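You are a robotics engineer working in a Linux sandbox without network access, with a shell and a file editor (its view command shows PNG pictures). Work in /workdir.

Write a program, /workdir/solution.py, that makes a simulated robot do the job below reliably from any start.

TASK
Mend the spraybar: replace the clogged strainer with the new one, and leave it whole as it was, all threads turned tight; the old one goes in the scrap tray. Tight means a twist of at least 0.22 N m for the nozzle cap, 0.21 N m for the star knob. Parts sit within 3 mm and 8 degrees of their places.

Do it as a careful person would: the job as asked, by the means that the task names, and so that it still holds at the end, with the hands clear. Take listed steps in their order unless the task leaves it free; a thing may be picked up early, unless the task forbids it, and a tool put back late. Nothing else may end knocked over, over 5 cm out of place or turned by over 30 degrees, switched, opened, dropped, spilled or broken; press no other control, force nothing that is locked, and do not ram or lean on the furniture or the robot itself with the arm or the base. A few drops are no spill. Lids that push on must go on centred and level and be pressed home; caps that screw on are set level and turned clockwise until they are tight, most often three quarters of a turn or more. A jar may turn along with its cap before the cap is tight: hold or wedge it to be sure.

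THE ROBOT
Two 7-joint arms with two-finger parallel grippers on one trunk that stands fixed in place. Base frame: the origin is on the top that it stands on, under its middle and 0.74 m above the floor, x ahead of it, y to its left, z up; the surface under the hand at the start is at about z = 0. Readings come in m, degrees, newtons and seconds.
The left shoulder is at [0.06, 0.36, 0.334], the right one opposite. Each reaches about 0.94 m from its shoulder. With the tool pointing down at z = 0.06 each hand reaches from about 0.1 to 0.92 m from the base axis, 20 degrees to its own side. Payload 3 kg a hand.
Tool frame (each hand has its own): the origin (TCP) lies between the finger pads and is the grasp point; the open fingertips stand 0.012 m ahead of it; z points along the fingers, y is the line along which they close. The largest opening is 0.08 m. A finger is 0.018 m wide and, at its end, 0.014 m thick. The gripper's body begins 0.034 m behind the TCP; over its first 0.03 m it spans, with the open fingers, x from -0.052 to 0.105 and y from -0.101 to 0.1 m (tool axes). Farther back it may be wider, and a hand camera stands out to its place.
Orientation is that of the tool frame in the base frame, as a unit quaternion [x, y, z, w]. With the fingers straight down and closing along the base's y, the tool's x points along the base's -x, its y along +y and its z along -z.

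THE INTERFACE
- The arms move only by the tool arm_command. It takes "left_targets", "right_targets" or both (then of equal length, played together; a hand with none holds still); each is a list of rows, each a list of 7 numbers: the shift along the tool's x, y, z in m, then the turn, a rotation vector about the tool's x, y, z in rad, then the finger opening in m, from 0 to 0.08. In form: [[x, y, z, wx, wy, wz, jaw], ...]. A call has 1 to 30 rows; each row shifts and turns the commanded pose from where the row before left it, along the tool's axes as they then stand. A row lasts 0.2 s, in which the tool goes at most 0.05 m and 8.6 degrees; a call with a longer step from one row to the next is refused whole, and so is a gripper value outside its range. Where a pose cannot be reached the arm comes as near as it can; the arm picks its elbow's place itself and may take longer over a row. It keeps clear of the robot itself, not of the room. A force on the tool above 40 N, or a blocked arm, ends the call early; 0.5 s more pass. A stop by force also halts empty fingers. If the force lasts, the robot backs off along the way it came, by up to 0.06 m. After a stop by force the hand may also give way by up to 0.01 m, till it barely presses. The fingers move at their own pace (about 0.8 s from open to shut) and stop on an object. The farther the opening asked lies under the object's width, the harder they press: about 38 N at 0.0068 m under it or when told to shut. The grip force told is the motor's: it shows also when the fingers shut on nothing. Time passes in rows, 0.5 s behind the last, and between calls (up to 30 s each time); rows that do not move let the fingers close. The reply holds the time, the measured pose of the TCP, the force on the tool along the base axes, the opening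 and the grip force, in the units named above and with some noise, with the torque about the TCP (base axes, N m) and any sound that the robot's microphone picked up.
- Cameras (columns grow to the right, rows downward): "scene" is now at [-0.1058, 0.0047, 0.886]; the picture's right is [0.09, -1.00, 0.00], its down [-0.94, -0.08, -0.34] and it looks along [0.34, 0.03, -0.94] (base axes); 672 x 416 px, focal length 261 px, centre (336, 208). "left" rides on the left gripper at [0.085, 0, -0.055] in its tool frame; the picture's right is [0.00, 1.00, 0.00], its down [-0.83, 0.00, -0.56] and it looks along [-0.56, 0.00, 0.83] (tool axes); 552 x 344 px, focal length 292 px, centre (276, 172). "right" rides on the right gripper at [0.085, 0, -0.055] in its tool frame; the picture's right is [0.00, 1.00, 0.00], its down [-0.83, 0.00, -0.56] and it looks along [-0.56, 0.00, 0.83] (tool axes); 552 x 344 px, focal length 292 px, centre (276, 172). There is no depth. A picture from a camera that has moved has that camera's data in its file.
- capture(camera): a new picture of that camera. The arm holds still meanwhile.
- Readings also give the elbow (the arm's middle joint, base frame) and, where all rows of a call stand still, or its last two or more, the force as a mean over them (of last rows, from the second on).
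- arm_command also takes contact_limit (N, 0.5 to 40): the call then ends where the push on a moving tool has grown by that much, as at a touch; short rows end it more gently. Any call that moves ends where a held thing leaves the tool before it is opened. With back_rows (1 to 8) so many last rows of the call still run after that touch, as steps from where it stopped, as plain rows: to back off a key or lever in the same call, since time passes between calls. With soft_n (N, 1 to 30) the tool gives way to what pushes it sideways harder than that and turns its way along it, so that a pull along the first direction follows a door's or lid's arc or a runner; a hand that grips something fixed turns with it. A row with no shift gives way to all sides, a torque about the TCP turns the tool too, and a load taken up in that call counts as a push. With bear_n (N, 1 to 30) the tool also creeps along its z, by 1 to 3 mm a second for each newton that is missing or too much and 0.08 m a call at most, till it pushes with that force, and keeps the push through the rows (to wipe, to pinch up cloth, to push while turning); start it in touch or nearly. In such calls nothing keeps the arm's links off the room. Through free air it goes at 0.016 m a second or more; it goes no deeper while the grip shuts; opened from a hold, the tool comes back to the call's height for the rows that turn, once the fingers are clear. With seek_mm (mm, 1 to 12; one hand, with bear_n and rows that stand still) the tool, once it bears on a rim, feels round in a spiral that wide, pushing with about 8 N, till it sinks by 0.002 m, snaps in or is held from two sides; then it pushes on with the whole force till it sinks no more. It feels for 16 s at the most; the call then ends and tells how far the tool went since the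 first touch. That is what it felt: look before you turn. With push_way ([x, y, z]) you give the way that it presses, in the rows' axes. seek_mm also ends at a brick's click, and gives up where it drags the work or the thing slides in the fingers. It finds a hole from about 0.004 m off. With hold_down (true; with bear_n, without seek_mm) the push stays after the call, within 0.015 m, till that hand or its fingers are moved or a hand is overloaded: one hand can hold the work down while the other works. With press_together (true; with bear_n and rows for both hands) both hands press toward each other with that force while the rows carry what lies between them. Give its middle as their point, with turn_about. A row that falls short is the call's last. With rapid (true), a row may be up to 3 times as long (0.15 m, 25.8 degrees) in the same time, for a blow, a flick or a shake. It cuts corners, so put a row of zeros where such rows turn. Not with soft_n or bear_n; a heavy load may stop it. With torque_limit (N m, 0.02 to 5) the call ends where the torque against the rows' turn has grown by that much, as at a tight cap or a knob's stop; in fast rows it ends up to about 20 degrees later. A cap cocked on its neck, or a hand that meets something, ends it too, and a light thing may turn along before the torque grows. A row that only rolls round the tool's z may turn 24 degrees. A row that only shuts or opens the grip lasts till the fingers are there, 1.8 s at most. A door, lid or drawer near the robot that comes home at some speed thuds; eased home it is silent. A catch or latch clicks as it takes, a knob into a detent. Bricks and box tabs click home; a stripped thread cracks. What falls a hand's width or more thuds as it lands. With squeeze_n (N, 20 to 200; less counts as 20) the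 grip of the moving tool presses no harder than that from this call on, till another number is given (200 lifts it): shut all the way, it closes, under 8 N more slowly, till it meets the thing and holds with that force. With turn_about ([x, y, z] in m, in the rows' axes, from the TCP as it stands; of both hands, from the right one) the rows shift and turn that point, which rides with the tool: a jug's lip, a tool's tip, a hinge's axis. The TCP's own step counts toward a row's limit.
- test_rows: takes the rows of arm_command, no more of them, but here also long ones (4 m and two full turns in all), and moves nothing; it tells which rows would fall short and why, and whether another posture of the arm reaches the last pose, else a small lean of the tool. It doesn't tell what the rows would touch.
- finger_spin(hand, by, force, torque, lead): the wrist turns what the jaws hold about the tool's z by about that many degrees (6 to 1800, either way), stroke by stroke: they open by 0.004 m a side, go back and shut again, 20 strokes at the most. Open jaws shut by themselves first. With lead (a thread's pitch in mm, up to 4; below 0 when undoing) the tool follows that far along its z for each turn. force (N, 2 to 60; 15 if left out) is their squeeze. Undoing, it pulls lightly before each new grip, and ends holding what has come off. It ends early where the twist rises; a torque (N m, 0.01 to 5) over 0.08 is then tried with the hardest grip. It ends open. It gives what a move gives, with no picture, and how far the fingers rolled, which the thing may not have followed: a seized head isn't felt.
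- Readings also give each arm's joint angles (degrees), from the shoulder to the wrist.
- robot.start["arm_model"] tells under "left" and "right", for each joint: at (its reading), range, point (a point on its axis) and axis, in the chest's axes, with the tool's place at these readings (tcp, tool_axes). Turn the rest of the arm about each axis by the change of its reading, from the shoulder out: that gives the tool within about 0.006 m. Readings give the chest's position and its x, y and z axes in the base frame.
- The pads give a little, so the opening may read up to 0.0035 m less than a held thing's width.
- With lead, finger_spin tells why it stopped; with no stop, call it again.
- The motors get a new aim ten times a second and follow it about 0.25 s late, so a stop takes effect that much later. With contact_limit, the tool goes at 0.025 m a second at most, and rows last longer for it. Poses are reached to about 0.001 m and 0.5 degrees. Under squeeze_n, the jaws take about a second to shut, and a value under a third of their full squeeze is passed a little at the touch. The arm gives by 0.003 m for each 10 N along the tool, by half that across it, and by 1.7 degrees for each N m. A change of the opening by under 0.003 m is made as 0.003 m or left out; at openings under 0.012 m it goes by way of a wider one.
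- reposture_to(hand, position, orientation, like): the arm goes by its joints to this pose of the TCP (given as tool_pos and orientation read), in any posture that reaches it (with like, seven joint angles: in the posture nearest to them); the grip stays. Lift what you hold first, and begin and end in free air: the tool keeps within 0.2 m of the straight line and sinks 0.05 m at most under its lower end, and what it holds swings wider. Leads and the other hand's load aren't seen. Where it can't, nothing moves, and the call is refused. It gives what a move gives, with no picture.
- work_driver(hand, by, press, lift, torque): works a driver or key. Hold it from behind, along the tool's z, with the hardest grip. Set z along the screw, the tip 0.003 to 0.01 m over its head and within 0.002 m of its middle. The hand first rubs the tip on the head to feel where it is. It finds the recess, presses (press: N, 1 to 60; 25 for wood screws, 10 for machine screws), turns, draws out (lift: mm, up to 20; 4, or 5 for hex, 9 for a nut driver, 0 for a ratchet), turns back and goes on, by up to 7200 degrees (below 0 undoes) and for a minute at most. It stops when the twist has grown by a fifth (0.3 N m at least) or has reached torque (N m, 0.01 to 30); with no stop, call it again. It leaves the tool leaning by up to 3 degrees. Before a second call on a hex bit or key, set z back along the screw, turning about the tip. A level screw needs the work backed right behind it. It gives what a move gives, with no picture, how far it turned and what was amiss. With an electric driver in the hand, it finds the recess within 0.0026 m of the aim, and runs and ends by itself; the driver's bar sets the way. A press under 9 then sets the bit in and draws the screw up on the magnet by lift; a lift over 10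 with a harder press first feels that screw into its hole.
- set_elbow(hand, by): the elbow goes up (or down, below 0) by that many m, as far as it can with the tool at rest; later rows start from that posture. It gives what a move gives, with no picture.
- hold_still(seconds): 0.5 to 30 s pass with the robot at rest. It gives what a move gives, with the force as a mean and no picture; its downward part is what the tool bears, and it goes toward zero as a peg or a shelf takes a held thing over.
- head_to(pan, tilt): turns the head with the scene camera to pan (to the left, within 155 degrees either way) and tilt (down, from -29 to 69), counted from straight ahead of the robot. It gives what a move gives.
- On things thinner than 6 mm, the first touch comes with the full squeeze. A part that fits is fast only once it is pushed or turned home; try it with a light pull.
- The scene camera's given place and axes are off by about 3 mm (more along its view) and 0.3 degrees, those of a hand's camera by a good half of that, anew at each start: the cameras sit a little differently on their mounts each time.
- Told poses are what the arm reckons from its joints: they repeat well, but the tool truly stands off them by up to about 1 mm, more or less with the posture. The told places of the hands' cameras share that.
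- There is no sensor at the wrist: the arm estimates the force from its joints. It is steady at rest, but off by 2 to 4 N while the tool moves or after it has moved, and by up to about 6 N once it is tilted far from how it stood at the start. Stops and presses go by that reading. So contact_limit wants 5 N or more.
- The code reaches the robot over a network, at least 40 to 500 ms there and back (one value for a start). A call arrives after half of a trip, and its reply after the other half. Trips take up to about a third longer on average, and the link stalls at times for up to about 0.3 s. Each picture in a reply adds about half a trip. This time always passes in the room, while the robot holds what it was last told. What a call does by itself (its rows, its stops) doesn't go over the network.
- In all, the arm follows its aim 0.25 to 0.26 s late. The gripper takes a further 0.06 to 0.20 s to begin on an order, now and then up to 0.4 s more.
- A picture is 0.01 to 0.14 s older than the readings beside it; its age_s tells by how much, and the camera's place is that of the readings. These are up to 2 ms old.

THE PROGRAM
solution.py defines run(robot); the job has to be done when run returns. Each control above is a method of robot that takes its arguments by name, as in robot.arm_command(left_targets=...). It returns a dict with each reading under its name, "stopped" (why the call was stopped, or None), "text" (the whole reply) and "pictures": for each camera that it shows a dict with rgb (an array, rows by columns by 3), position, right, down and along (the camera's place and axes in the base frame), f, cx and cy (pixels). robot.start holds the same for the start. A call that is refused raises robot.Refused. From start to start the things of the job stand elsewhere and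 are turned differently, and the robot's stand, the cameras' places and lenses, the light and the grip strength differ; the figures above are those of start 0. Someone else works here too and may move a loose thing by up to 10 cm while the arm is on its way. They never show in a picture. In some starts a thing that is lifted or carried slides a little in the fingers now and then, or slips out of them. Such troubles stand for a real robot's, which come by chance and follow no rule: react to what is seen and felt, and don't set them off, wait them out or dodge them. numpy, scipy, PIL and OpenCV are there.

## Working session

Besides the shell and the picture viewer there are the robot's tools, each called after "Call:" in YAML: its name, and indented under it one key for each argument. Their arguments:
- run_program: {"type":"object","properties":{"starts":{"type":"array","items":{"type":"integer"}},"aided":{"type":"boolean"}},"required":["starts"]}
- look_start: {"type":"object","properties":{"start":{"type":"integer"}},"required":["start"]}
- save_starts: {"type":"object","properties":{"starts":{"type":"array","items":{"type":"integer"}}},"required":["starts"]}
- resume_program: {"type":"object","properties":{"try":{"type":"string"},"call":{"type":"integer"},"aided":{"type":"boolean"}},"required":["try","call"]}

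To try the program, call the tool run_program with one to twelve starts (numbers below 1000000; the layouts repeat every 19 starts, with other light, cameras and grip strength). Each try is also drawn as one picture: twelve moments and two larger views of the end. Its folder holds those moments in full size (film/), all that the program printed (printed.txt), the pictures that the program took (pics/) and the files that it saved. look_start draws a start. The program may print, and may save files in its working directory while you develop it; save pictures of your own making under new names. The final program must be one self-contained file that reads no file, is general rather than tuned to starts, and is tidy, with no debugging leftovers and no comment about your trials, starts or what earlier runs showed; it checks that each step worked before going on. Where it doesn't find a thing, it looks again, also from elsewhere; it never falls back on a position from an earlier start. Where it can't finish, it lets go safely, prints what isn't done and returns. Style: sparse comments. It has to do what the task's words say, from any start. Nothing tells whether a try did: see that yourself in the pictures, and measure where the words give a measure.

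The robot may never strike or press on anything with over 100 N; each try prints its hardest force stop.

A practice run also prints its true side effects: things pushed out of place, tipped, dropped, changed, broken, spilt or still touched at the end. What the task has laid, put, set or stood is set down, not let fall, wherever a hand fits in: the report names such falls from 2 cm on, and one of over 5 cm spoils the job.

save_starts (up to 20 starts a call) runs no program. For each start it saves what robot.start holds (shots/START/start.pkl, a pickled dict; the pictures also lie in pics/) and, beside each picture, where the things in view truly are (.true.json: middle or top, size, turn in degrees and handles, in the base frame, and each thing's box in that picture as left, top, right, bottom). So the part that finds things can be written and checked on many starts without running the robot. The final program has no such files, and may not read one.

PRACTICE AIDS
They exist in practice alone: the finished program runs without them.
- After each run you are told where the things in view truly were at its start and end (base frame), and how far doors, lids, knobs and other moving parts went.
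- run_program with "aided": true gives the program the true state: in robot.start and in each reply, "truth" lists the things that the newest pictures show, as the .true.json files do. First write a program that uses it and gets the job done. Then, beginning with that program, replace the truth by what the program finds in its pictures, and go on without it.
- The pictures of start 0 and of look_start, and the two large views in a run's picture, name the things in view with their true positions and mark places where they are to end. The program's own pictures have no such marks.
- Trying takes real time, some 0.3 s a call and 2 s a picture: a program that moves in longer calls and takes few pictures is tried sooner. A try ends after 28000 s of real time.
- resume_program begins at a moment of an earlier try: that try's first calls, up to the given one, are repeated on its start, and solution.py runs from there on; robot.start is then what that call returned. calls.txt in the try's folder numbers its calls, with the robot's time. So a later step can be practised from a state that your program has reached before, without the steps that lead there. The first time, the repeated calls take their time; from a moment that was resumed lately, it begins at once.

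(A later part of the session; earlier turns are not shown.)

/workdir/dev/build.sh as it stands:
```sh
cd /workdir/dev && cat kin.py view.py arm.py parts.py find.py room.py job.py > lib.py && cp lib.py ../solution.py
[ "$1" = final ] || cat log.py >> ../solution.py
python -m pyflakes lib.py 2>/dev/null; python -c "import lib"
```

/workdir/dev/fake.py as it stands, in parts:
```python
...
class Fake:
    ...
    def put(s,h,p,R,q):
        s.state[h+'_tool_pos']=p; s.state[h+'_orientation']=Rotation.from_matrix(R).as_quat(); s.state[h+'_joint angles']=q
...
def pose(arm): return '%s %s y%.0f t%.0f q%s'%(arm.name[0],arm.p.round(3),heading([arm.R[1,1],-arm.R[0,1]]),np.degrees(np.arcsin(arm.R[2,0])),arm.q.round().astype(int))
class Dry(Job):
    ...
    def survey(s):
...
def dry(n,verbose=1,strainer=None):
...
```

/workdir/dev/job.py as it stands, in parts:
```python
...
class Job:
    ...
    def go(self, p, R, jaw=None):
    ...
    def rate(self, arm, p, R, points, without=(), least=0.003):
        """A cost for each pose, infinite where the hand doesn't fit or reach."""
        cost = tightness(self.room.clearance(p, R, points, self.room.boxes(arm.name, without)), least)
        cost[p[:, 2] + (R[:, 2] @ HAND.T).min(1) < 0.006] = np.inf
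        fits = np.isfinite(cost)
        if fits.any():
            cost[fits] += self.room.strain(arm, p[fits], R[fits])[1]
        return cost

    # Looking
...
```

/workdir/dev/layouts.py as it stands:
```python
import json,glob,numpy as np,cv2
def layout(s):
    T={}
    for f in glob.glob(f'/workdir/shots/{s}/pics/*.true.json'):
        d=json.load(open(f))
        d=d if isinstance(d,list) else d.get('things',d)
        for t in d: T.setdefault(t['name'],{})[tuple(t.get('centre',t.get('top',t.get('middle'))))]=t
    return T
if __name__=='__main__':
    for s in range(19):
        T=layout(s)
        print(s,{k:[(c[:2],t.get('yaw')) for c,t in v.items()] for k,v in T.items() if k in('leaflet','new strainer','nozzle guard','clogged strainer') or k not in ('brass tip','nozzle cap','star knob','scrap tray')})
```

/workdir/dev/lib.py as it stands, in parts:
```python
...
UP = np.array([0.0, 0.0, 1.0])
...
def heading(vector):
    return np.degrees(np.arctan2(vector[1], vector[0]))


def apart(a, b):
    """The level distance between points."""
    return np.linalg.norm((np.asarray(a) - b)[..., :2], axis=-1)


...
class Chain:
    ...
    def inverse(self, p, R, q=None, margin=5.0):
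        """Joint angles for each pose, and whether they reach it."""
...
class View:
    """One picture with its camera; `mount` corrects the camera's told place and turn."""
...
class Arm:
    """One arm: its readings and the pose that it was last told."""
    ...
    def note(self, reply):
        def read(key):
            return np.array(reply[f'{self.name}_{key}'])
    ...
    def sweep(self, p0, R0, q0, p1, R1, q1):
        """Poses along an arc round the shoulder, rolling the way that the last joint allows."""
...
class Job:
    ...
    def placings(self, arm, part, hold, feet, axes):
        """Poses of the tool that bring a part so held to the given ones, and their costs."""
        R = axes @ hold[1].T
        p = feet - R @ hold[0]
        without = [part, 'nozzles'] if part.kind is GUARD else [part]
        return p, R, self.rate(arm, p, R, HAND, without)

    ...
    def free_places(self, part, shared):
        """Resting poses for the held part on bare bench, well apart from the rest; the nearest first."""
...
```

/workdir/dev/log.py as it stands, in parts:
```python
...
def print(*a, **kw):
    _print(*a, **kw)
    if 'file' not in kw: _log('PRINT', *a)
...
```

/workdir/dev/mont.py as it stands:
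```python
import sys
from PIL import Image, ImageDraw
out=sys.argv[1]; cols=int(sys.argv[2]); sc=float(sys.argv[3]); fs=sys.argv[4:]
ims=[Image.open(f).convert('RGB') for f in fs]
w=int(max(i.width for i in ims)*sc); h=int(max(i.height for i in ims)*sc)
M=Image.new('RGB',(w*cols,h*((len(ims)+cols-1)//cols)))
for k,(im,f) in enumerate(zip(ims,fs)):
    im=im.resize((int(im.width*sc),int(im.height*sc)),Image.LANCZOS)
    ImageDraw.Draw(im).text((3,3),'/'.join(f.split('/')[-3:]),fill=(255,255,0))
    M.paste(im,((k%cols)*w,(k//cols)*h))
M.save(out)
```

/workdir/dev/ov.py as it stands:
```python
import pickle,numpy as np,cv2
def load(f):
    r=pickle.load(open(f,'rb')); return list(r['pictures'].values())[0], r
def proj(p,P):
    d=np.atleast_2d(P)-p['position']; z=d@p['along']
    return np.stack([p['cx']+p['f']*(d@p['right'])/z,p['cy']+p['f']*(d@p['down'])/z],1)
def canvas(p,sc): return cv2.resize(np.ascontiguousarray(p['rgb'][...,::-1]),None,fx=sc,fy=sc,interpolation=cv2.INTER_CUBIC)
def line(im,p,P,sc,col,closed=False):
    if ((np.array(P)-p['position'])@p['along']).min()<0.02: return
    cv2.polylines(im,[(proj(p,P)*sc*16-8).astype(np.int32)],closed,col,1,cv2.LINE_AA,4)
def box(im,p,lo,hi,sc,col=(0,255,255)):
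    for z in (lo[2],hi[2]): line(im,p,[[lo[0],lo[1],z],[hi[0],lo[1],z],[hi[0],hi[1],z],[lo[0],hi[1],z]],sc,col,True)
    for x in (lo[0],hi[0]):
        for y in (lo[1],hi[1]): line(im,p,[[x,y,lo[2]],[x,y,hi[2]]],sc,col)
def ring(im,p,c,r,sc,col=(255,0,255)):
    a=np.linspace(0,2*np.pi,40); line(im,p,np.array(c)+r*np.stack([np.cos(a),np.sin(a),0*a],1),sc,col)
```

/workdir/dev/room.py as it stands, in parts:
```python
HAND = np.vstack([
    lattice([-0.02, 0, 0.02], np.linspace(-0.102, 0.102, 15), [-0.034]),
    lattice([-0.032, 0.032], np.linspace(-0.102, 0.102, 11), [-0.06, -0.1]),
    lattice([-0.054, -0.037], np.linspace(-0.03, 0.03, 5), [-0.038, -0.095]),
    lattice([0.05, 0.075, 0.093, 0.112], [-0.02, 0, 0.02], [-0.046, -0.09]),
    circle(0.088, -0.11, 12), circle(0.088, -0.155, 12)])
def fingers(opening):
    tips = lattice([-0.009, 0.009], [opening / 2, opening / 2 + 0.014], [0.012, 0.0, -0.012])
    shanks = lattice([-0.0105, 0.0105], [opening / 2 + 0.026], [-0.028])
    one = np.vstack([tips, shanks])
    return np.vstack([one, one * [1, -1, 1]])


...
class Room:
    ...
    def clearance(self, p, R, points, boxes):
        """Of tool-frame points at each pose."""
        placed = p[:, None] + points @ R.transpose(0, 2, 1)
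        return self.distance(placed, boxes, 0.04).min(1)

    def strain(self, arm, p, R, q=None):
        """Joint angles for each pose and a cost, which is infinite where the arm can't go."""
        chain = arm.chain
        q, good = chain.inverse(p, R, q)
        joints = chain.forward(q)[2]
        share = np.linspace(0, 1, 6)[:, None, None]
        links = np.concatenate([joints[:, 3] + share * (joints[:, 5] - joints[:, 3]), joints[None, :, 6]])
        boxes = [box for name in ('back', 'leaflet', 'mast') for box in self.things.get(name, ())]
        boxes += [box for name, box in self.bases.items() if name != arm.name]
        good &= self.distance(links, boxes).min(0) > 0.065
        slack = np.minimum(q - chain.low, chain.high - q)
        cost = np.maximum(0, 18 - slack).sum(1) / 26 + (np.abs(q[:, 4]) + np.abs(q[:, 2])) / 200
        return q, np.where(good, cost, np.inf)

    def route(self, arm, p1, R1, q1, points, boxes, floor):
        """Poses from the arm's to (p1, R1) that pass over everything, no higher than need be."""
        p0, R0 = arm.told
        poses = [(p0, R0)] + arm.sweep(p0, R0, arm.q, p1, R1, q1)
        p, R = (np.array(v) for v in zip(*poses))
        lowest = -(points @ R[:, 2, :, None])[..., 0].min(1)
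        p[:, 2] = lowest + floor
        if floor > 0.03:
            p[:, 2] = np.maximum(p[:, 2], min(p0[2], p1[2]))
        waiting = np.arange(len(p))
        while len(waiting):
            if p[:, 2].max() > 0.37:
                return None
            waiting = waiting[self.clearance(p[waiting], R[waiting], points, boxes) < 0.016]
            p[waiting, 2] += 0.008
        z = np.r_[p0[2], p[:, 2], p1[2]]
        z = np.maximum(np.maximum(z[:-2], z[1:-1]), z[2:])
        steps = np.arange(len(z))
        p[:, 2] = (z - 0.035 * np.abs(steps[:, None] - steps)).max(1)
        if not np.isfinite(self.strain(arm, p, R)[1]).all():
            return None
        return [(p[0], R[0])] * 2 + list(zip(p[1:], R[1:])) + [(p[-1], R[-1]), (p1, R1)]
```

View /workdir/start0/pics/000_scene.png

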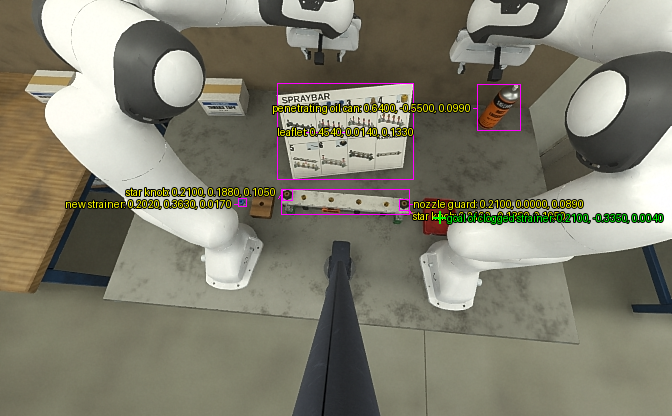

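```bash
cd /workdir/dev && sed -n 180,225p job.py; cat ../runs/017_start4/printed.txt | tail -40; cat ../runs/017_start4/calls.txt | tail -50
```

```text
    def calibrate(self, knob):
        """Finds how the hand's camera sits from pictures of a knob all round, and with that the knob's place."""
        arm, top = self.arm, knob.foot + KNOB.height * UP
        middle = arm.chain.bearing(top)[0] + arm.chain.side * (arm.chain.low[6] + arm.chain.high[6]) / 2
        views, pixels = [], []
        for offset, height in ((-100, 0.07), (-100, 0.024), (0, 0.024), (100, 0.024)):
            self.go(top + height * UP, facing(middle + offset), jaw=0.08)
            view = arm.look()
            foot, misfit = find_level(view, knob, top - KNOB.height * UP, 0.02)
            if misfit < 2.0:
                top = foot + KNOB.height * UP
                views.append(view)
                pixels.append(view.project(top))
        if len(views) < 3:
            raise Trouble(f'the {knob.name} was not seen')

        def misses(x):
            for view in views:
                view.remount(x[:6])
            seen = [view.project([x[6], x[7], top[2]]) - pixel for view, pixel in zip(views, pixels)]
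            return np.r_[np.concatenate(seen) / 0.7, x[:3] / 0.002, x[3:6] / 0.003]
        x = least_squares(misses, np.r_[np.zeros(6), top[:2]], x_scale=0.001, loss='soft_l1').x
        arm.mount = x[:6]
        return np.r_[x[6:], 0.0]

    # Taking hold

    def grips(self, part, crosswise=True):
        """Poses of the tool for gripping the part, the width between the jaws, and a cost for each."""
        kind, axis = part.kind, part.axes[:, 2]
        tilts = (0, -8, 8, -15, 15) if part.mounted else (0, -15, 15, -25, 25, 35, 45)
        contact, lowest, width = part.foot + (kind.grip - 0.008) * axis, part.foot[2] + kind.lowest, kind.width
        if kind is GUARD:
            turns = lattice(heading(part.axes[:, 0]) + np.array([0, 180]), [0])
        elif part.upright:
            turns = lattice(heading(part.axes[:, 0]) + YAWS, tilts)
        elif crosswise:
            turns, lowest = lattice(heading(axis) + np.array([0, 180]), np.arange(-25, 55, 5)), 0.0018
        else:
            turns = lattice(heading(axis) + np.array([90, 270]), tilts)
            contact, lowest, width = part.middle, 0.0018, kind.height + 0.002
        R = facing(turns[:, 0], turns[:, 1])
        lean = np.abs(np.sin(np.radians(turns[:, 1:])))
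        p = contact - R[:, :, 2] * (0.008 - 0.005 * lean if part.upright else 0.003)
        p[:, 2] = np.maximum(p[:, 2], lowest - 0.012 * R[:, 2, 2] + 0.009 * lean[:, 0])
 
 
 
 
 
 
 
 
 
 
 
 
 
 
 
 
 
 
 
 
 
 
 
 
 
 
 
 
 
 
 
 
 
 
 
 
 
 
 

1 2.2 s arm_command
2 3.5 s arm_command
3 7.0 s reposture_to
4 8.9 s reposture_to
5 10.8 s arm_command
6 11.0 s capture
7 13.4 s arm_command
8 13.6 s capture
9 16.0 s reposture_to
10 19.4 s reposture_to
11 22.8 s reposture_to
12 24.7 s arm_command
13 24.9 s capture
14 26.9 s arm_command
15 27.1 s capture
16 29.2 s reposture_to
17 35.1 s arm_command
18 37.4 s arm_command
19 37.6 s capture
20 39.6 s arm_command
21 39.8 s capture
22 44.0 s arm_command
23 44.2 s capture
24 48.4 s arm_command
25 48.6 s capture
26 50.0 s arm_command
27 51.1 s arm_command
28 52.0 s arm_command
29 52.9 s arm_command
30 53.8 s arm_command
31 119.2 s finger_spin
32 182.7 s finger_spin
33 244.2 s finger_spin
34 244.4 s capture
35 245.4 s arm_command
```

```bash
cd /workdir && python dev/mont.py /tmp/m.png 3 0.8 runs/017_start4/pics/0{07,10}_right.png runs/017_start4/pics/0{17,19,24,26,29,31,44}_left.png
```

```text
(no output)
```

View /tmp/m.png

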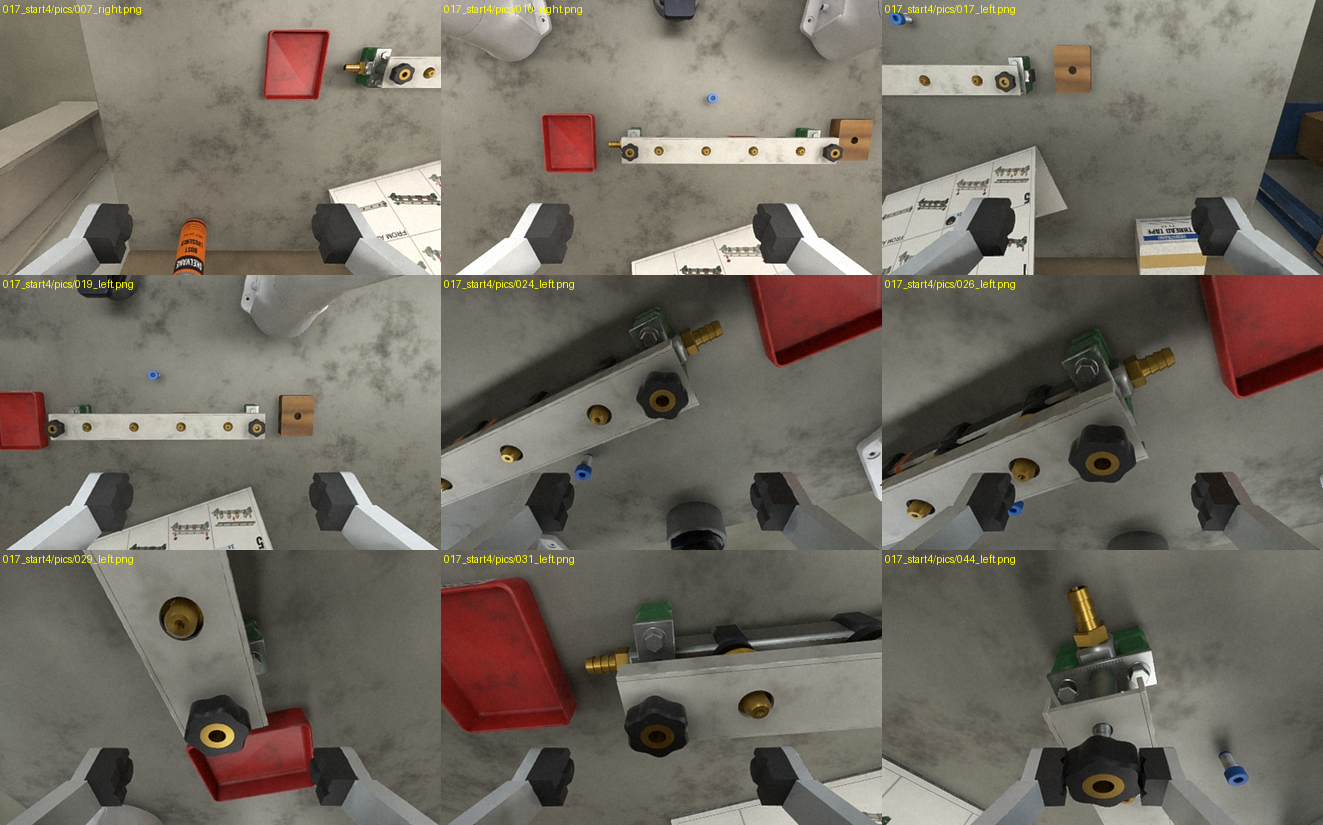

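```bash
cd /workdir/dev && grep -v '^\s*$' ../runs/017_start4/printed.txt | cut -c1-250 | head -30; cat > /tmp/t1.py <<'E'
import sys; sys.path.insert(0,'/workdir/dev')
from fake import *
import glob
from ov import load
r=Fake(4); j=Job(r); r.job=j
views=[View(load(f)[0]) for f in sorted(glob.glob('/workdir/runs/017_start4/s*_survey.pkl'))]
it=iter(views); Arm.look=lambda s: next(it)
j.survey()
print(j.bar,j.bare.mean(), j.tray.foot,j.block.foot,j.new.foot, j.room.things.get('leaflet'))
cv2.imwrite('/tmp/bare.png',cv2.resize(j.bare[::-1,::-1].astype(np.uint8)*255,None,fx=6,fy=6,interpolation=0))
st=load('/workdir/runs/017_start4/s034_look_at_hold.pkl')[1]['state']
arm=j.arm; q=arm.chain.inverse(st['p'],st['R'])[0][0]; print(q, st['hold'], st['p'])
r.put('left',st['p']+[0,0,.01],st['R'],q); r.state['left_opening']=.031; arm.note(r.state); arm.told=arm.p,arm.R
j.held=j.knobs[0]; j.hold=st['hold']; j.held.mounted=False
feet,axes,cost=j.free_places(j.held,False); print(len(feet),cost[:5],feet[:5])
p,R,strain=j.placings(arm,j.held,j.hold,feet,axes); print(np.isfinite(strain).sum())
cost=cost+strain
for i in range(8):
    k=cost.argmin(); print(feet[k],cost[k],p[k],j.route(p[k]+.015*UP,R[k]) is not None); cost[apart(feet,feet[k])<.07]=np.inf
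E
python /tmp/t1.py
```

```text
[16   29] spot tray True [ 0.312 -0.235  0.   ] 
[16   29] spot block True [0.297 0.39  0.   ] 
[16   29] spot new strainer True [0.207 0.078 0.   ] 
[25   48] calibrated [-0.3  1.8  0.5] [ 0.3092 -0.0884  0.    ]
[31   54]    ! unscrew strip ['fingers rolled: -800.0']
[32  119]    ! unscrew strip ['fingers rolled: -720.0']
[33  183]    ! unscrew strip ['fingers rolled: -720.0', 'stopped: it has come off its thread and is still held']
[34  244] hold right knob l [ 0.31  -0.088  0.124] yaw 74 tilt -0 q [102  19 -40 134  23  33 119] op 0.0307 true-belief [-0.5 -0.4  2.5] tilt 0/0 yaw -5.0/-90 fit [0.4, 2.1, 0.4, 0.58] 
Not done: no room for the right knob
cpu 3 s
[0.305 0.102 0.   ] 0.902183908045977 [ 0.312 -0.235  0.   ] [0.297 0.39  0.   ] [0.207 0.078 0.   ] [(array([0.63 , 0.128, 0.123]), array([[-0.358, -0.833,  0.421],
       [ 0.934, -0.32 ,  0.162],
       [ 0.   ,  0.451,  0.892]]), array([0.215, 0.027, 0.15 ])), (array([0.687, 0.15 , 0.095]), array([[-0.358, -0.934,  0.   ],
       [ 0.934, -0.358,  0.   ],
       [ 0.   ,  0.   ,  1.   ]]), array([0.215, 0.05 , 0.095]))]
[  11.22    22.12    47.629  133.663  -29.344   34.599 -204.   ] (array([0.   , 0.   , 0.013]), array([[-0.963,  0.269,  0.   ],
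       [ 0.269,  0.963,  0.   ],
       [ 0.   ,  0.   , -1.   ]])) [ 0.309 -0.088  0.123]
2500 [0.69  0.692 0.692 0.694 0.706] [[ 0.42 -0.08  0.  ]
 [ 0.2  -0.04  0.  ]
 [ 0.4  -0.02  0.  ]
 [ 0.42 -0.1   0.  ]
 [ 0.42 -0.06  0.  ]]
1343
[ 0.18 -0.08  0.  ] 0.8520181801858377 [ 0.18  -0.08   0.013] False
[ 0.42 -0.04  0.  ] 0.8915108628834442 [ 0.42  -0.04   0.013] False
[ 0.42 -0.12  0.  ] 0.9247882962135886 [ 0.42  -0.12   0.013] False
[ 0.18 -0.16  0.  ] 0.9735480677355728 [ 0.18  -0.16   0.013] False
[ 0.48 -0.08  0.  ] 1.0995018357496724 [ 0.48  -0.08   0.013] False
[ 0.46 -0.18  0.  ] 1.137679533634155 [ 0.46  -0.18   0.013] False
[0.42 0.04 0.  ] 1.1715436978676554 [0.42  0.04  0.013] False
[0.48 0.   0.  ] 1.2182228153278716 [0.48  0.    0.013] False
```

```bash
cd /workdir/dev && python - <<'E'
import re
s=open('room.py').read()
s=s.replace("""    def strain(self, arm, p, R, q=None):
        \"\"\"Joint angles for each pose and a cost, which is infinite where the arm can't go.\"\"\"
        chain = arm.chain
        q, good = chain.inverse(p, R, q)
""","""    def strain(self, arm, p, R, q=None, margin=5.0):
        \"\"\"Joint angles for each pose and a cost, which is infinite where the arm can't go.\"\"\"
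        chain = arm.chain
        q, good = chain.inverse(p, R, q, margin)
""")
s=s.replace("""        if not np.isfinite(self.strain(arm, p, R)[1]).all():
            return None
""","""        seeds = np.linspace(arm.q, q1, len(p))
        if not np.isfinite(self.strain(arm, p, R, seeds, margin=1.0)[1][1:]).all():
            return None
""")
open('room.py','w').write(s)
s=open('job.py').read()
s=s.replace("""        fits = np.isfinite(cost)
        if fits.any():
            cost[fits] += self.room.strain(arm, p[fits], R[fits])[1]
        return cost
""","""        for at in (p, np.maximum(p, [-1, -1, 0.15])):
            fits = np.isfinite(cost)
            if fits.any():
                cost[fits] += self.room.strain(arm, at[fits], R[fits])[1] / 2
        return cost
""")
s=s.replace("((-100, 0.07), (-100, 0.024), (0, 0.024), (100, 0.024))","((-100, 0.07), (-100, 0.024), (100, 0.024), (0, 0.024))")
open('job.py','w').write(s)
E
sh build.sh; python /tmp/t1.py | tail -8; python -c "
import pickle,numpy as np
s=pickle.load(open('/workdir/shots/4/start.pkl','rb'))
for k in ('left','right'): print(k, s['arm_model'][k]['range'])"; time python fake.py 2 4
```

```text
[ 0.18 -0.08  0.  ] 0.8520266785698147 [ 0.18  -0.08   0.013] True
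[ 0.42 -0.04  0.  ] 0.8915164812178428 [ 0.42  -0.04   0.013] True
[ 0.42 -0.12  0.  ] 0.924794454118452 [ 0.42  -0.12   0.013] True
[ 0.18 -0.16  0.  ] 0.9735549850030285 [ 0.18  -0.16   0.013] True
[ 0.48 -0.08  0.  ] 1.0995091947914466 [ 0.48  -0.08   0.013] True
[ 0.46 -0.18  0.  ] 1.1376856863294327 [ 0.46  -0.18   0.013] True
[0.42 0.04 0.  ] 1.1715495753207326 [0.42  0.04  0.013] True
[0.48 0.   0.  ] 1.218230136716565 [0.48  0.    0.013] True
left [[-164.0, 164.0], [-99.0, 99.0], [-164.0, 164.0], [6.0, 174.0], [-164.0, 164.0], [-33.0, 179.0], [-209.0, 119.0]]
right [[-164.0, 164.0], [-99.0, 99.0], [-164.0, 164.0], [6.0, 174.0], [-164.0, 164.0], [-33.0, 179.0], [-209.0, 119.0]]
layout 4
   take right knob l [ 0.31  -0.088  0.121] y-180 t0 q[  61   16    0  135    0   29 -119]
   put  right knob l [ 0.42  -0.02   0.012] y-180 t0 q[  47   32    0  130    0   18 -133]
   take left knob r [0.31  0.288 0.121] y-0 t-0 q[69 41  0 92  0 47 69]
   put  left knob r [0.4   0.18  0.012] y180 t-0 q[  58   44    0  104    0   31 -122]
   take guard r [0.31  0.1   0.097] y90 t-0 q[ 61  19   0 133   0  28 -29]
   put  guard r [ 0.46  -0.3    0.013] y90 t-0 q[  9  23   0 152   0   6 -81]
   take cap r [0.31  0.145 0.093] y-0 t-0 q[ 64  26   0 124   0  30  64]
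   put  cap r [0.22  0.2   0.019] y-0 t-0 q[ 74  37   0 118   0  25  74]
   take tip r [0.31  0.145 0.099] y15 t-0 q[ 64  24   0 124   0  32  49]
   put  tip r [0.44  0.1   0.021] y45 t-0 q[ 50  38   0 115   0  27   5]
   take clogged strainer r [0.311 0.146 0.089] y60 t8 q[ 63  28   0 118   1  43   3]
   put  clogged strainer r [ 0.341 -0.234  0.043] y30 t8 q[ 25   9  -1 166  -3  14  -3]
   take new strainer r [0.21  0.078 0.038] y15 t-0 q[ 71  22   0 143   0  15  56]
   put  new strainer r [0.31  0.145 0.084] y-0 t-0 q[ 64  26   0 124   0  30  64]
   take tip r [0.44  0.1   0.022] y150 t-0 q[  50   38    0  115    0   27 -100]
   put  tip r [0.31  0.145 0.098] y120 t-0 q[ 64  24   0 124   0  32 -56]
   take cap r [0.22  0.2   0.023] y15 t0 q[ 74  36   0 118   0  26  59]
   take guard r [ 0.46  -0.3    0.014] y-90 t-0 q[  9  22   0 152   0   6  99]
   put  guard r [0.31  0.1   0.095] y90 t-0 q[ 61  20   0 133   0  28 -29]
   take left knob r [0.4   0.18  0.016] y180 t0 q[  58   44    0  105    0   32 -122]
   take right knob r [ 0.42  -0.02   0.016] y-165 t-0 q[  43   29    0  136    0   16 -152]
   rows 698 cpu 7 top {'right': 0.14, 'left ': 0.14, 'guard': 0.23, 'cap': 0.15, 'tip': 0.13, 'clogg': 0.15, 'new s': 0.14}
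real	0m7.250s
user	0m9.870s
sys	0m0.177s
```

```bash
cd /workdir/dev && export OMP_NUM_THREADS=1 OPENBLAS_NUM_THREADS=1 && time python fake.py 1 0 1 2 3 5 6 7 8 9 10 11 12 13 14 15 16 17 18 2>&1 | grep -v -e 'clogged strainer [lr]' | cut -c1-170
```

```text
layout 0
   put  guard r [ 0.44  -0.48   0.013] y90 t-0 q[ -18   22    0  153    0    5 -107]
   TROUBLE no way to [0.2  0.36 0.07]
   rows 458 cpu 7 top {'right': 0.14, 'left ': 0.15, 'guard': 0.25, 'cap': 0.14, 'tip': 0.13, 'clogg': 0.16}
layout 1
   put  guard r [ 0.46  -0.34   0.013] y90 t-0 q[  3  22   0 153   0   5 -87]
   take new strainer r [0.238 0.431 0.036] y150 t-15 q[ 72  77   6  38   9  61 -81]
   put  new strainer r [0.311 0.146 0.083] y-135 t-15 q[  61   31    1  112    5   51 -166]
   put  guard r [0.31  0.1   0.095] y90 t0 q[ 61  20   0 133   0  28 -29]
   rows 720 cpu 7 top {'right': 0.14, 'left ': 0.14, 'guard': 0.28, 'cap': 0.15, 'tip': 0.13, 'clogg': 0.17, 'new s': 0.16}
layout 2
   put  guard r [0.18  0.16  0.013] y90 t0 q[ 77  33   0 128   0  19 -13]
   take new strainer r [0.267 0.467 0.035] y-105 t25 q[  76   73    0   53    0   29 -179]
   TROUBLE no way to [0.31 0.15 0.12]
   rows 439 cpu 7 top {'right': 0.14, 'left ': 0.14, 'guard': 0.14, 'cap': 0.14, 'tip': 0.13, 'clogg': 0.15, 'new s': 0.05}
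layout 3
   TROUBLE no way to [0.21 0.24 0.18]
   rows 69 cpu 1 top {'right': 0.14}
layout 5
   TROUBLE no way to [0.21 0.24 0.18]
   rows 71 cpu 1 top {'right': 0.14}
layout 6
   put  guard r [ 0.46  -0.42   0.013] y90 t0 q[ -9  23   0 152   0   6 -99]
   TROUBLE no way to [0.24 0.28 0.07]
   rows 412 cpu 7 top {'right': 0.14, 'left ': 0.14, 'guard': 0.26, 'cap': 0.14, 'tip': 0.13, 'clogg': 0.15}
layout 7
   put  guard r [ 0.44  -0.36   0.013] y90 t0 q[  0  21   0 156   0   3 -90]
   take new strainer r [0.335 0.275 0.036] y-165 t-15 q[  61   54    4   79    9   57 -137]
   put  new strainer r [0.261 0.146 0.083] y-135 t-15 q[  65   28    2  117    6   49 -163]
   put  guard r [0.26  0.1   0.095] y90 t-0 q[ 66  17   0 137   0  26 -24]
   rows 728 cpu 7 top {'right': 0.14, 'left ': 0.14, 'guard': 0.14, 'cap': 0.15, 'tip': 0.13, 'clogg': 0.15, 'new s': 0.14}
layout 8
   put  guard r [ 0.46  -0.16   0.013] y90 t-0 q[ 27  26   0 144   0  10 -63]
   take new strainer l [0.373 0.382 0.036] y180 t-15 q[  -3   12   -1  160   -2   23 -182]
   put  new strainer l [0.311 0.194 0.083] y135 t-15 q[  35    0   -1  164   -5   31 -186]
   put  guard r [0.31  0.15  0.095] y90 t0 q[ 64  25   0 123   0  32 -26]
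   rows 767 cpu 7 top {'right': 0.14, 'left ': 0.14, 'guard': 0.14, 'cap': 0.15, 'tip': 0.13, 'clogg': 0.14, 'new s': 0.14}
layout 9
   put  guard r [ 0.44  -0.36   0.013] y90 t-0 q[  0  21   0 156   0   3 -90]
   take new strainer r [0.32  0.232 0.035] y-15 t35 q[47 49 14 93 29 54 52]
   put  new strainer r [0.263 0.145 0.082] y-0 t35 q[ 50  32  11 114  29  57  39]
   put  guard r [0.26  0.1   0.095] y90 t-0 q[ 66  17   0 137   0  26 -24]
   rows 814 cpu 7 top {'right': 0.14, 'left ': 0.14, 'guard': 0.26, 'cap': 0.15, 'tip': 0.13, 'clogg': 0.15, 'new s': 0.13}
layout 10
   put  guard r [ 0.42  -0.14   0.013] y120 t0 q[ 31  24   0 149   0   7 -89]
   TROUBLE no hand fits at the new strainer
   rows 337 cpu 6 top {'right': 0.14, 'left ': 0.14, 'guard': 0.18, 'cap': 0.14, 'tip': 0.13, 'clogg': 0.15}
layout 11
   put  guard r [ 0.46  -0.38   0.013] y90 t0 q[ -3  22   0 153   0   5 -93]
   TROUBLE no hand fits at the new strainer
   rows 402 cpu 7 top {'right': 0.14, 'left ': 0.33, 'guard': 0.3, 'cap': 0.14, 'tip': 0.13, 'clogg': 0.27}
layout 12
   TROUBLE no way to [0.21 0.24 0.18]
   rows 65 cpu 1 top {'right': 0.14}
layout 13
   put  guard r [ 0.46  -0.1    0.013] y90 t-0 q[ 33  28   0 139   0  13 -57]
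   take new strainer r [0.24  0.35  0.037] y-165 t0 q[  76   55    0   78    0   47 -119]
   put  new strainer r [0.31  0.195 0.084] y180 t0 q[  66   31    0  114    0   35 -114]
   put  guard r [0.31  0.15  0.095] y90 t-0 q[ 64  25   0 123   0  32 -26]
   rows 685 cpu 7 top {'right': 0.14, 'left ': 0.14, 'guard': 0.14, 'cap': 0.15, 'tip': 0.13, 'clogg': 0.14, 'new s': 0.33}
layout 14
   put  guard r [ 0.44  -0.44   0.013] y90 t0 q[ -12   22    0  155    0    4 -102]
   TROUBLE no hand fits at the new strainer
   rows 386 cpu 6 top {'right': 0.14, 'left ': 0.14, 'guard': 0.26, 'cap': 0.14, 'tip': 0.13, 'clogg': 0.16}
layout 15
   put  guard r [0.16  0.1   0.013] y90 t-0 q[ 78  27   0 140   0  13 -12]
   take new strainer r [0.403 0.206 0.037] y-180 t0 q[  59   44    0   99    0   37 -121]
   put  new strainer r [0.31  0.195 0.084] y-180 t0 q[  66   31    0  114    0   35 -114]
   put  guard r [0.31  0.15  0.095] y90 t0 q[ 64  25   0 123   0  32 -26]
   rows 858 cpu 7 top {'right': 0.14, 'left ': 0.14, 'guard': 0.14, 'cap': 0.14, 'tip': 0.13, 'clogg': 0.14, 'new s': 0.14}
layout 16
   put  guard r [ 0.4   -0.54   0.013] y90 t0 q[ -28   21    0  155    0    3 -118]
   TROUBLE no way to [0.2  0.19 0.07]
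   rows 407 cpu 6 top {'right': 0.14, 'left ': 0.14, 'guard': 0.21, 'cap': 0.14, 'tip': 0.13, 'clogg': 0.16}
layout 17
   put  guard r [ 0.46  -0.54   0.013] y90 t0 q[ -24   25    0  146    0    9 -114]
   TROUBLE no hand fits at the new strainer
   rows 347 cpu 6 top {'right': 0.14, 'left ': 0.14, 'guard': 0.26, 'cap': 0.14, 'tip': 0.13, 'clogg': 0.15}
layout 18
   put  guard r [ 0.48  -0.2    0.013] y90 t-0 q[ 21  26   0 144   0  10 -69]
   TROUBLE no way to [0.26 0.24 0.13]
   rows 296 cpu 5 top {'right': 0.14, 'left ': 0.14, 'guard': 0.25, 'cap': 0.14}
real	1m43.087s
user	1m41.038s
sys	0m1.004s
```

```bash
cd /workdir/dev && cat > why.py <<'E'
import sys; sys.path.insert(0,'/workdir/dev')
from fake import *
def go(s,p,R,jaw=None):
    try: Job.go(s,p,R,jaw)
    except Trouble:
        arm=s.arm; q=arm.chain.inverse(p,R)[0][0]
        print('  from',pose(arm),'to',p.round(3),'y%.0f t%.0f'%(heading([R[1,1],-R[0,1]]),np.degrees(np.arcsin(R[2,0]))),q.round(),'held',s.held and s.held.name,'jaw',arm.jaw)
        poses=arm.sweep(*arm.told,arm.q,p,R,q); P,RR=(np.array(v) for v in zip(*poses))
        pts=np.vstack([HAND,fingers(arm.jaw)])
        names=list(s.room.things)+list(s.room.bases)
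        for k in range(len(P)):
            z=P[k].copy(); out=None
            for h in np.arange(0.02,.5,.01):
                z[2]=h
                c={n:s.room.clearance(z[None],RR[k:k+1],pts,b)[0] for n,b in list(s.room.things.items())+[('base '+n,[b]) for n,b in s.room.bases.items() if n!=arm.name]}
                m=min(c,key=c.get)
                if c[m]>=.016: break
                out=m
            qq,cost=s.room.strain(arm,z[None],RR[k:k+1],arm.q+(q-arm.q)*(k+1)/len(P),1.0)
            if h>.3 or not np.isfinite(cost[0]): print('    ',k,len(P),z.round(3),out,qq[0].round(),cost, 'ik',arm.chain.inverse(z,RR[k],arm.q+(q-arm.q)*(k+1)/len(P),1.0)[1])
        raise
Dry.go=go
for n in sys.argv[1:]: dry(int(n),0)
E
export OMP_NUM_THREADS=1; python why.py 0 2 3 6 16 18 | cut -c1-200
```

```text
layout 0
  from r [ 0.384 -0.209  0.346] y45 t0 q[ 25 -35   0 150   0  65 -20] to [0.203 0.364 0.071] y-135 t-15 [  75.   64.    3.   54.    6.   75. -150.] held None jaw 0.051000000000000004
     24 25 [0.203 0.364 0.42 ] base left [  74.   57.    9.   17.    1.  117. -144.] [inf] ik [False]
   TROUBLE no way to [0.2  0.36 0.07]
   rows 458 cpu 7 top {'right': 0.14, 'left ': 0.15, 'guard': 0.25, 'cap': 0.14, 'tip': 0.13, 'clogg': 0.16}
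layout 2
  from r [0.267 0.467 0.049] y-105 t25 q[  76   71    0   55    0   29 -179] to [0.312 0.145 0.117] y0 t25 [ 51.  28.   7. 113.  22.  55.  43.] held new strainer jaw 0.0
     4 32 [0.283 0.416 0.34 ] base left [  86.   40.  -13.   66.   -9.   56. -134.] [0.113] ik [ True]
     5 32 [0.286 0.406 0.34 ] base left [  87.   40.  -15.   66.  -11.   59. -126.] [0.128] ik [ True]
     6 32 [0.288 0.396 0.34 ] base left [  87.   40.  -15.   66.  -12.   62. -118.] [0.14] ik [ True]
     7 32 [0.291 0.385 0.35 ] base left [  88.   40.  -16.   64.  -14.   67. -111.] [0.147] ik [ True]
     8 32 [0.293 0.375 0.35 ] base left [  88.   40.  -16.   62.  -14.   71. -103.] [0.151] ik [ True]
     9 32 [0.295 0.365 0.34 ] base left [ 87.  41. -16.  62. -15.  74. -96.] [0.154] ik [ True]
     10 32 [0.297 0.355 0.08 ] bar [ 89.  57. -18.  72. -12.  53. -81.] [inf] ik [ True]
   TROUBLE no way to [0.31 0.15 0.12]
   rows 439 cpu 7 top {'right': 0.14, 'left ': 0.14, 'guard': 0.14, 'cap': 0.14, 'tip': 0.13, 'clogg': 0.15, 'new s': 0.05}
layout 3
  from r [ 0.384 -0.209  0.346] y45 t-0 q[ 25 -35   0 150   0  65 -20] to [0.21  0.238 0.182] y15 t0 [ 76.  22.  -0. 112.  -0.  46.  61.] held None jaw 0.08
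     14 15 [0.21  0.238 0.38 ] base left [76. 10. -0. 98. -0. 72. 61.] [0.] ik [ True]
   TROUBLE no way to [0.21 0.24 0.18]
   rows 69 cpu 1 top {'right': 0.14}
layout 6
  from r [ 0.341 -0.234  0.078] y30 t8 q[ 24   0   0 167  -2  21  -4] to [0.243 0.282 0.071] y15 t-15 [ 83.  39.  -8. 105. -16.  30.  76.] held None jaw 0.051000000000000004
     14 16 [0.271 0.249 0.31 ] base left [ 79.  14.  -6. 106. -12.  54.  64.] [0.093] ik [ True]
     15 16 [0.243 0.282 0.44 ] base left [ 83.  15.  -7.  85. -12.  73.  65.] [0.094] ik [ True]
   TROUBLE no way to [0.24 0.28 0.07]
   rows 412 cpu 7 top {'right': 0.14, 'left ': 0.14, 'guard': 0.26, 'cap': 0.14, 'tip': 0.13, 'clogg': 0.15}
layout 16
  from r [ 0.384 -0.209  0.346] y45 t-0 q[ 25 -35   0 150   0  65 -20] to [0.196 0.191 0.071] y-0 t-15 [ 89.  28. -11. 124. -22.  27.  98.] held None jaw 0.051000000000000004
     14 15 [0.196 0.191 0.4  ] base left [ 89.  -0.  -9. 110. -16.  68.  86.] [0.123] ik [ True]
   TROUBLE no way to [0.2  0.19 0.07]
   rows 407 cpu 6 top {'right': 0.14, 'left ': 0.14, 'guard': 0.21, 'cap': 0.14, 'tip': 0.13, 'clogg': 0.16}
layout 18
  from r [0.16  0.08  0.054] y-0 t0 q[ 77  18   0 146   0  16  77] to [0.26  0.245 0.134] y-105 t0 [  72.   30.   -0.  108.   -0.   43. -183.] held None jaw 0.042499999999999996
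     27 32 [0.246 0.225 0.38 ] base left [  72.   10.    0.   99.   -0.   71. -151.] [0.] ik [ True]
     28 32 [0.249 0.23  0.39 ] base left [  72.   11.    0.   96.   -0.   73. -159.] [0.] ik [ True]
     29 32 [0.253 0.235 0.41 ] base left [  72.   12.    0.   92.   -0.   76. -167.] [0.] ik [ True]
   TROUBLE no way to [0.26 0.24 0.13]
   rows 296 cpu 5 top {'right': 0.14, 'left ': 0.14, 'guard': 0.25, 'cap': 0.14}
```

```bash
cd /workdir/dev && python - <<'E'
from layouts import *
for s in range(19):
    T=layout(s); b=np.array(list(T['nozzle guard'])[0])
    n=list(T.get('new strainer',{}).values())
    L=list(T['leaflet'].values())[0]
    print(s,'bar',b[:2],'new',[(t['centre'],np.round(np.array(t['centre'][:2])-b[:2],3).tolist(),t['tilt']) for t in n],'block',[(t['centre'][:2],t['yaw']) for t in T.get('strainer block',{}).values()],'leaf',L['centre'][:2],L['yaw'])
E
```

```text
0 bar [0.21 0.  ] new [([0.202, 0.363, 0.017], [-0.008, 0.363], 0)] block [] leaf [0.454, 0.014] -78.0
1 bar [0.31 0.1 ] new [([0.236, 0.432, 0.017], [-0.074, 0.332], 0)] block [([0.3, 0.39], -90.0)] leaf [0.523, 0.137] -101.0
2 bar [0.31 0.1 ] new [([0.268, 0.469, 0.017], [-0.042, 0.369], 0)] block [([0.3, 0.39], -90.0)] leaf [0.529, -0.025] -96.0
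3 bar [0.21 0.05] new [([0.108, 0.195, 0.017], [-0.102, 0.145], 0)] block [([0.2, 0.34], -90.0)] leaf [0.503, -0.023] -90.0
4 bar [0.31 0.1 ] new [([0.21, 0.078, 0.017], [-0.1, -0.022], 0)] block [([0.3, 0.39], -90.0)] leaf [0.635, 0.126] -71.0
5 bar [0.21 0.05] new [([0.183, 0.314, 0.017], [-0.027, 0.264], 0)] block [] leaf [0.454, 0.132] -99.0
6 bar [0.31 0.1 ] new [([0.245, 0.282, 0.017], [-0.065, 0.182], 0)] block [([0.3, 0.39], -90.0)] leaf [0.502, 0.078] -85.0
7 bar [0.26 0.1 ] new [([0.333, 0.275, 0.017], [0.073, 0.175], 0)] block [] leaf [0.583, 0.174] -102.0
8 bar [0.31 0.15] new [([0.371, 0.382, 0.017], [0.061, 0.232], 0)] block [([0.3, 0.44], -90.0)] leaf [0.591, 0.129] -77.0
9 bar [0.26 0.1 ] new [] block [([0.25, 0.39], -90.0)] leaf [0.566, 0.099] -107.0
10 bar [0.26 0.1 ] new [([0.223, 0.265, 0.017], [-0.037, 0.165], 0)] block [([0.25, 0.39], -90.0)] leaf [0.573, 0.162] -107.0
11 bar [0.26 0.1 ] new [([0.233, 0.361, 0.009], [-0.027, 0.261], 82)] block [([0.174, 0.324], -104.0)] leaf [0.439, 0.115] -100.0
12 bar [0.21 0.05] new [([0.27, 0.108, 0.017], [0.06, 0.058], 0)] block [] leaf [0.487, -0.018] -75.0
13 bar [0.31 0.15] new [] block [([0.3, 0.44], -90.0)] leaf [0.612, 0.174] -74.0
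14 bar [0.21 0.  ] new [([0.108, 0.258, 0.017], [-0.102, 0.258], 0)] block [] leaf [0.525, 0.039] -102.0
15 bar [0.31 0.15] new [([0.403, 0.206, 0.017], [0.093, 0.056], 0)] block [([0.3, 0.44], -90.0)] leaf [0.662, 0.131] -81.0
16 bar [0.26 0.  ] new [([0.198, 0.191, 0.017], [-0.062, 0.191], 0)] block [] leaf [0.501, -0.066] -75.0
17 bar [0.31 0.05] new [([0.362, 0.009, 0.017], [0.052, -0.041], 0)] block [([0.3, 0.34], -90.0)] leaf [0.544, -0.046] -80.0
18 bar [0.26 0.2 ] new [] block [([0.25, 0.49], -90.0)] leaf [0.457, 0.281] -78.0
```

```bash
cd /workdir && ls runs/012_start10 runs/012_start10/pics | tr '\n' ' '; python - <<'E'
import sys; sys.path.insert(0,'/workdir/dev')
from ov import *
import glob
ims=[]
for n,c in ((10,(.223,.265,.02)),(11,(.233,.361,.01)),(3,(.108,.195,.02))):
    row=[]
    for f in sorted(glob.glob(f'runs/012_start{n}/snap*')):
        p,r=load(f); u=proj(p,c)[0]; d=np.linalg.norm(np.array(c)-p['position'])
        if 20<u[0]<532 and 20<u[1]<324 and len(p['rgb'])==344:
            h=int(p['f']*.075/d); im=cv2.copyMakeBorder(np.ascontiguousarray(p['rgb'][...,::-1]),300,300,300,300,0)
            x,y=int(u[0])+300,int(u[1])+300
            row.append((d,cv2.resize(im[y-h:y+h,x-h:x+h],(330,330),interpolation=cv2.INTER_CUBIC)))
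    row=[r[1] for r in sorted(row,key=lambda r:r[0])[:4]]
    row+=[np.zeros((330,330,3),np.uint8)]*(4-len(row))
    ims.append(np.hstack(row))
cv2.imwrite('/tmp/m.png',np.vstack(ims))
E
```

```text
runs/012_start10: calls.txt film film.png pics printed.txt snap00_survey.pkl snap01_survey.pkl snap02_survey.pkl snap03_survey.pkl snap04_knob.pkl snap05_knob.pkl snap06_knob.pkl snap07_knob.pkl snap08_knob.pkl snap09_knob.pkl snap10_knob.pkl snap11_knob.pkl solution.py  runs/012_start10/pics: 000_left.json 000_left.png 000_right.json 000_right.png 000_scene.json 000_scene.png 007_right.json 007_right.png 010_right.json 010_right.png 017_left.json 017_left.png 019_left.json 019_left.png 024_left.json 024_left.png 027_left.json 027_left.png 030_left.json 030_left.png 032_left.json 032_left.png 043_right.json 043_right.png 045_right.json 045_right.png 048_right.json 048_right.png 050_right.json 050_right.png 
```

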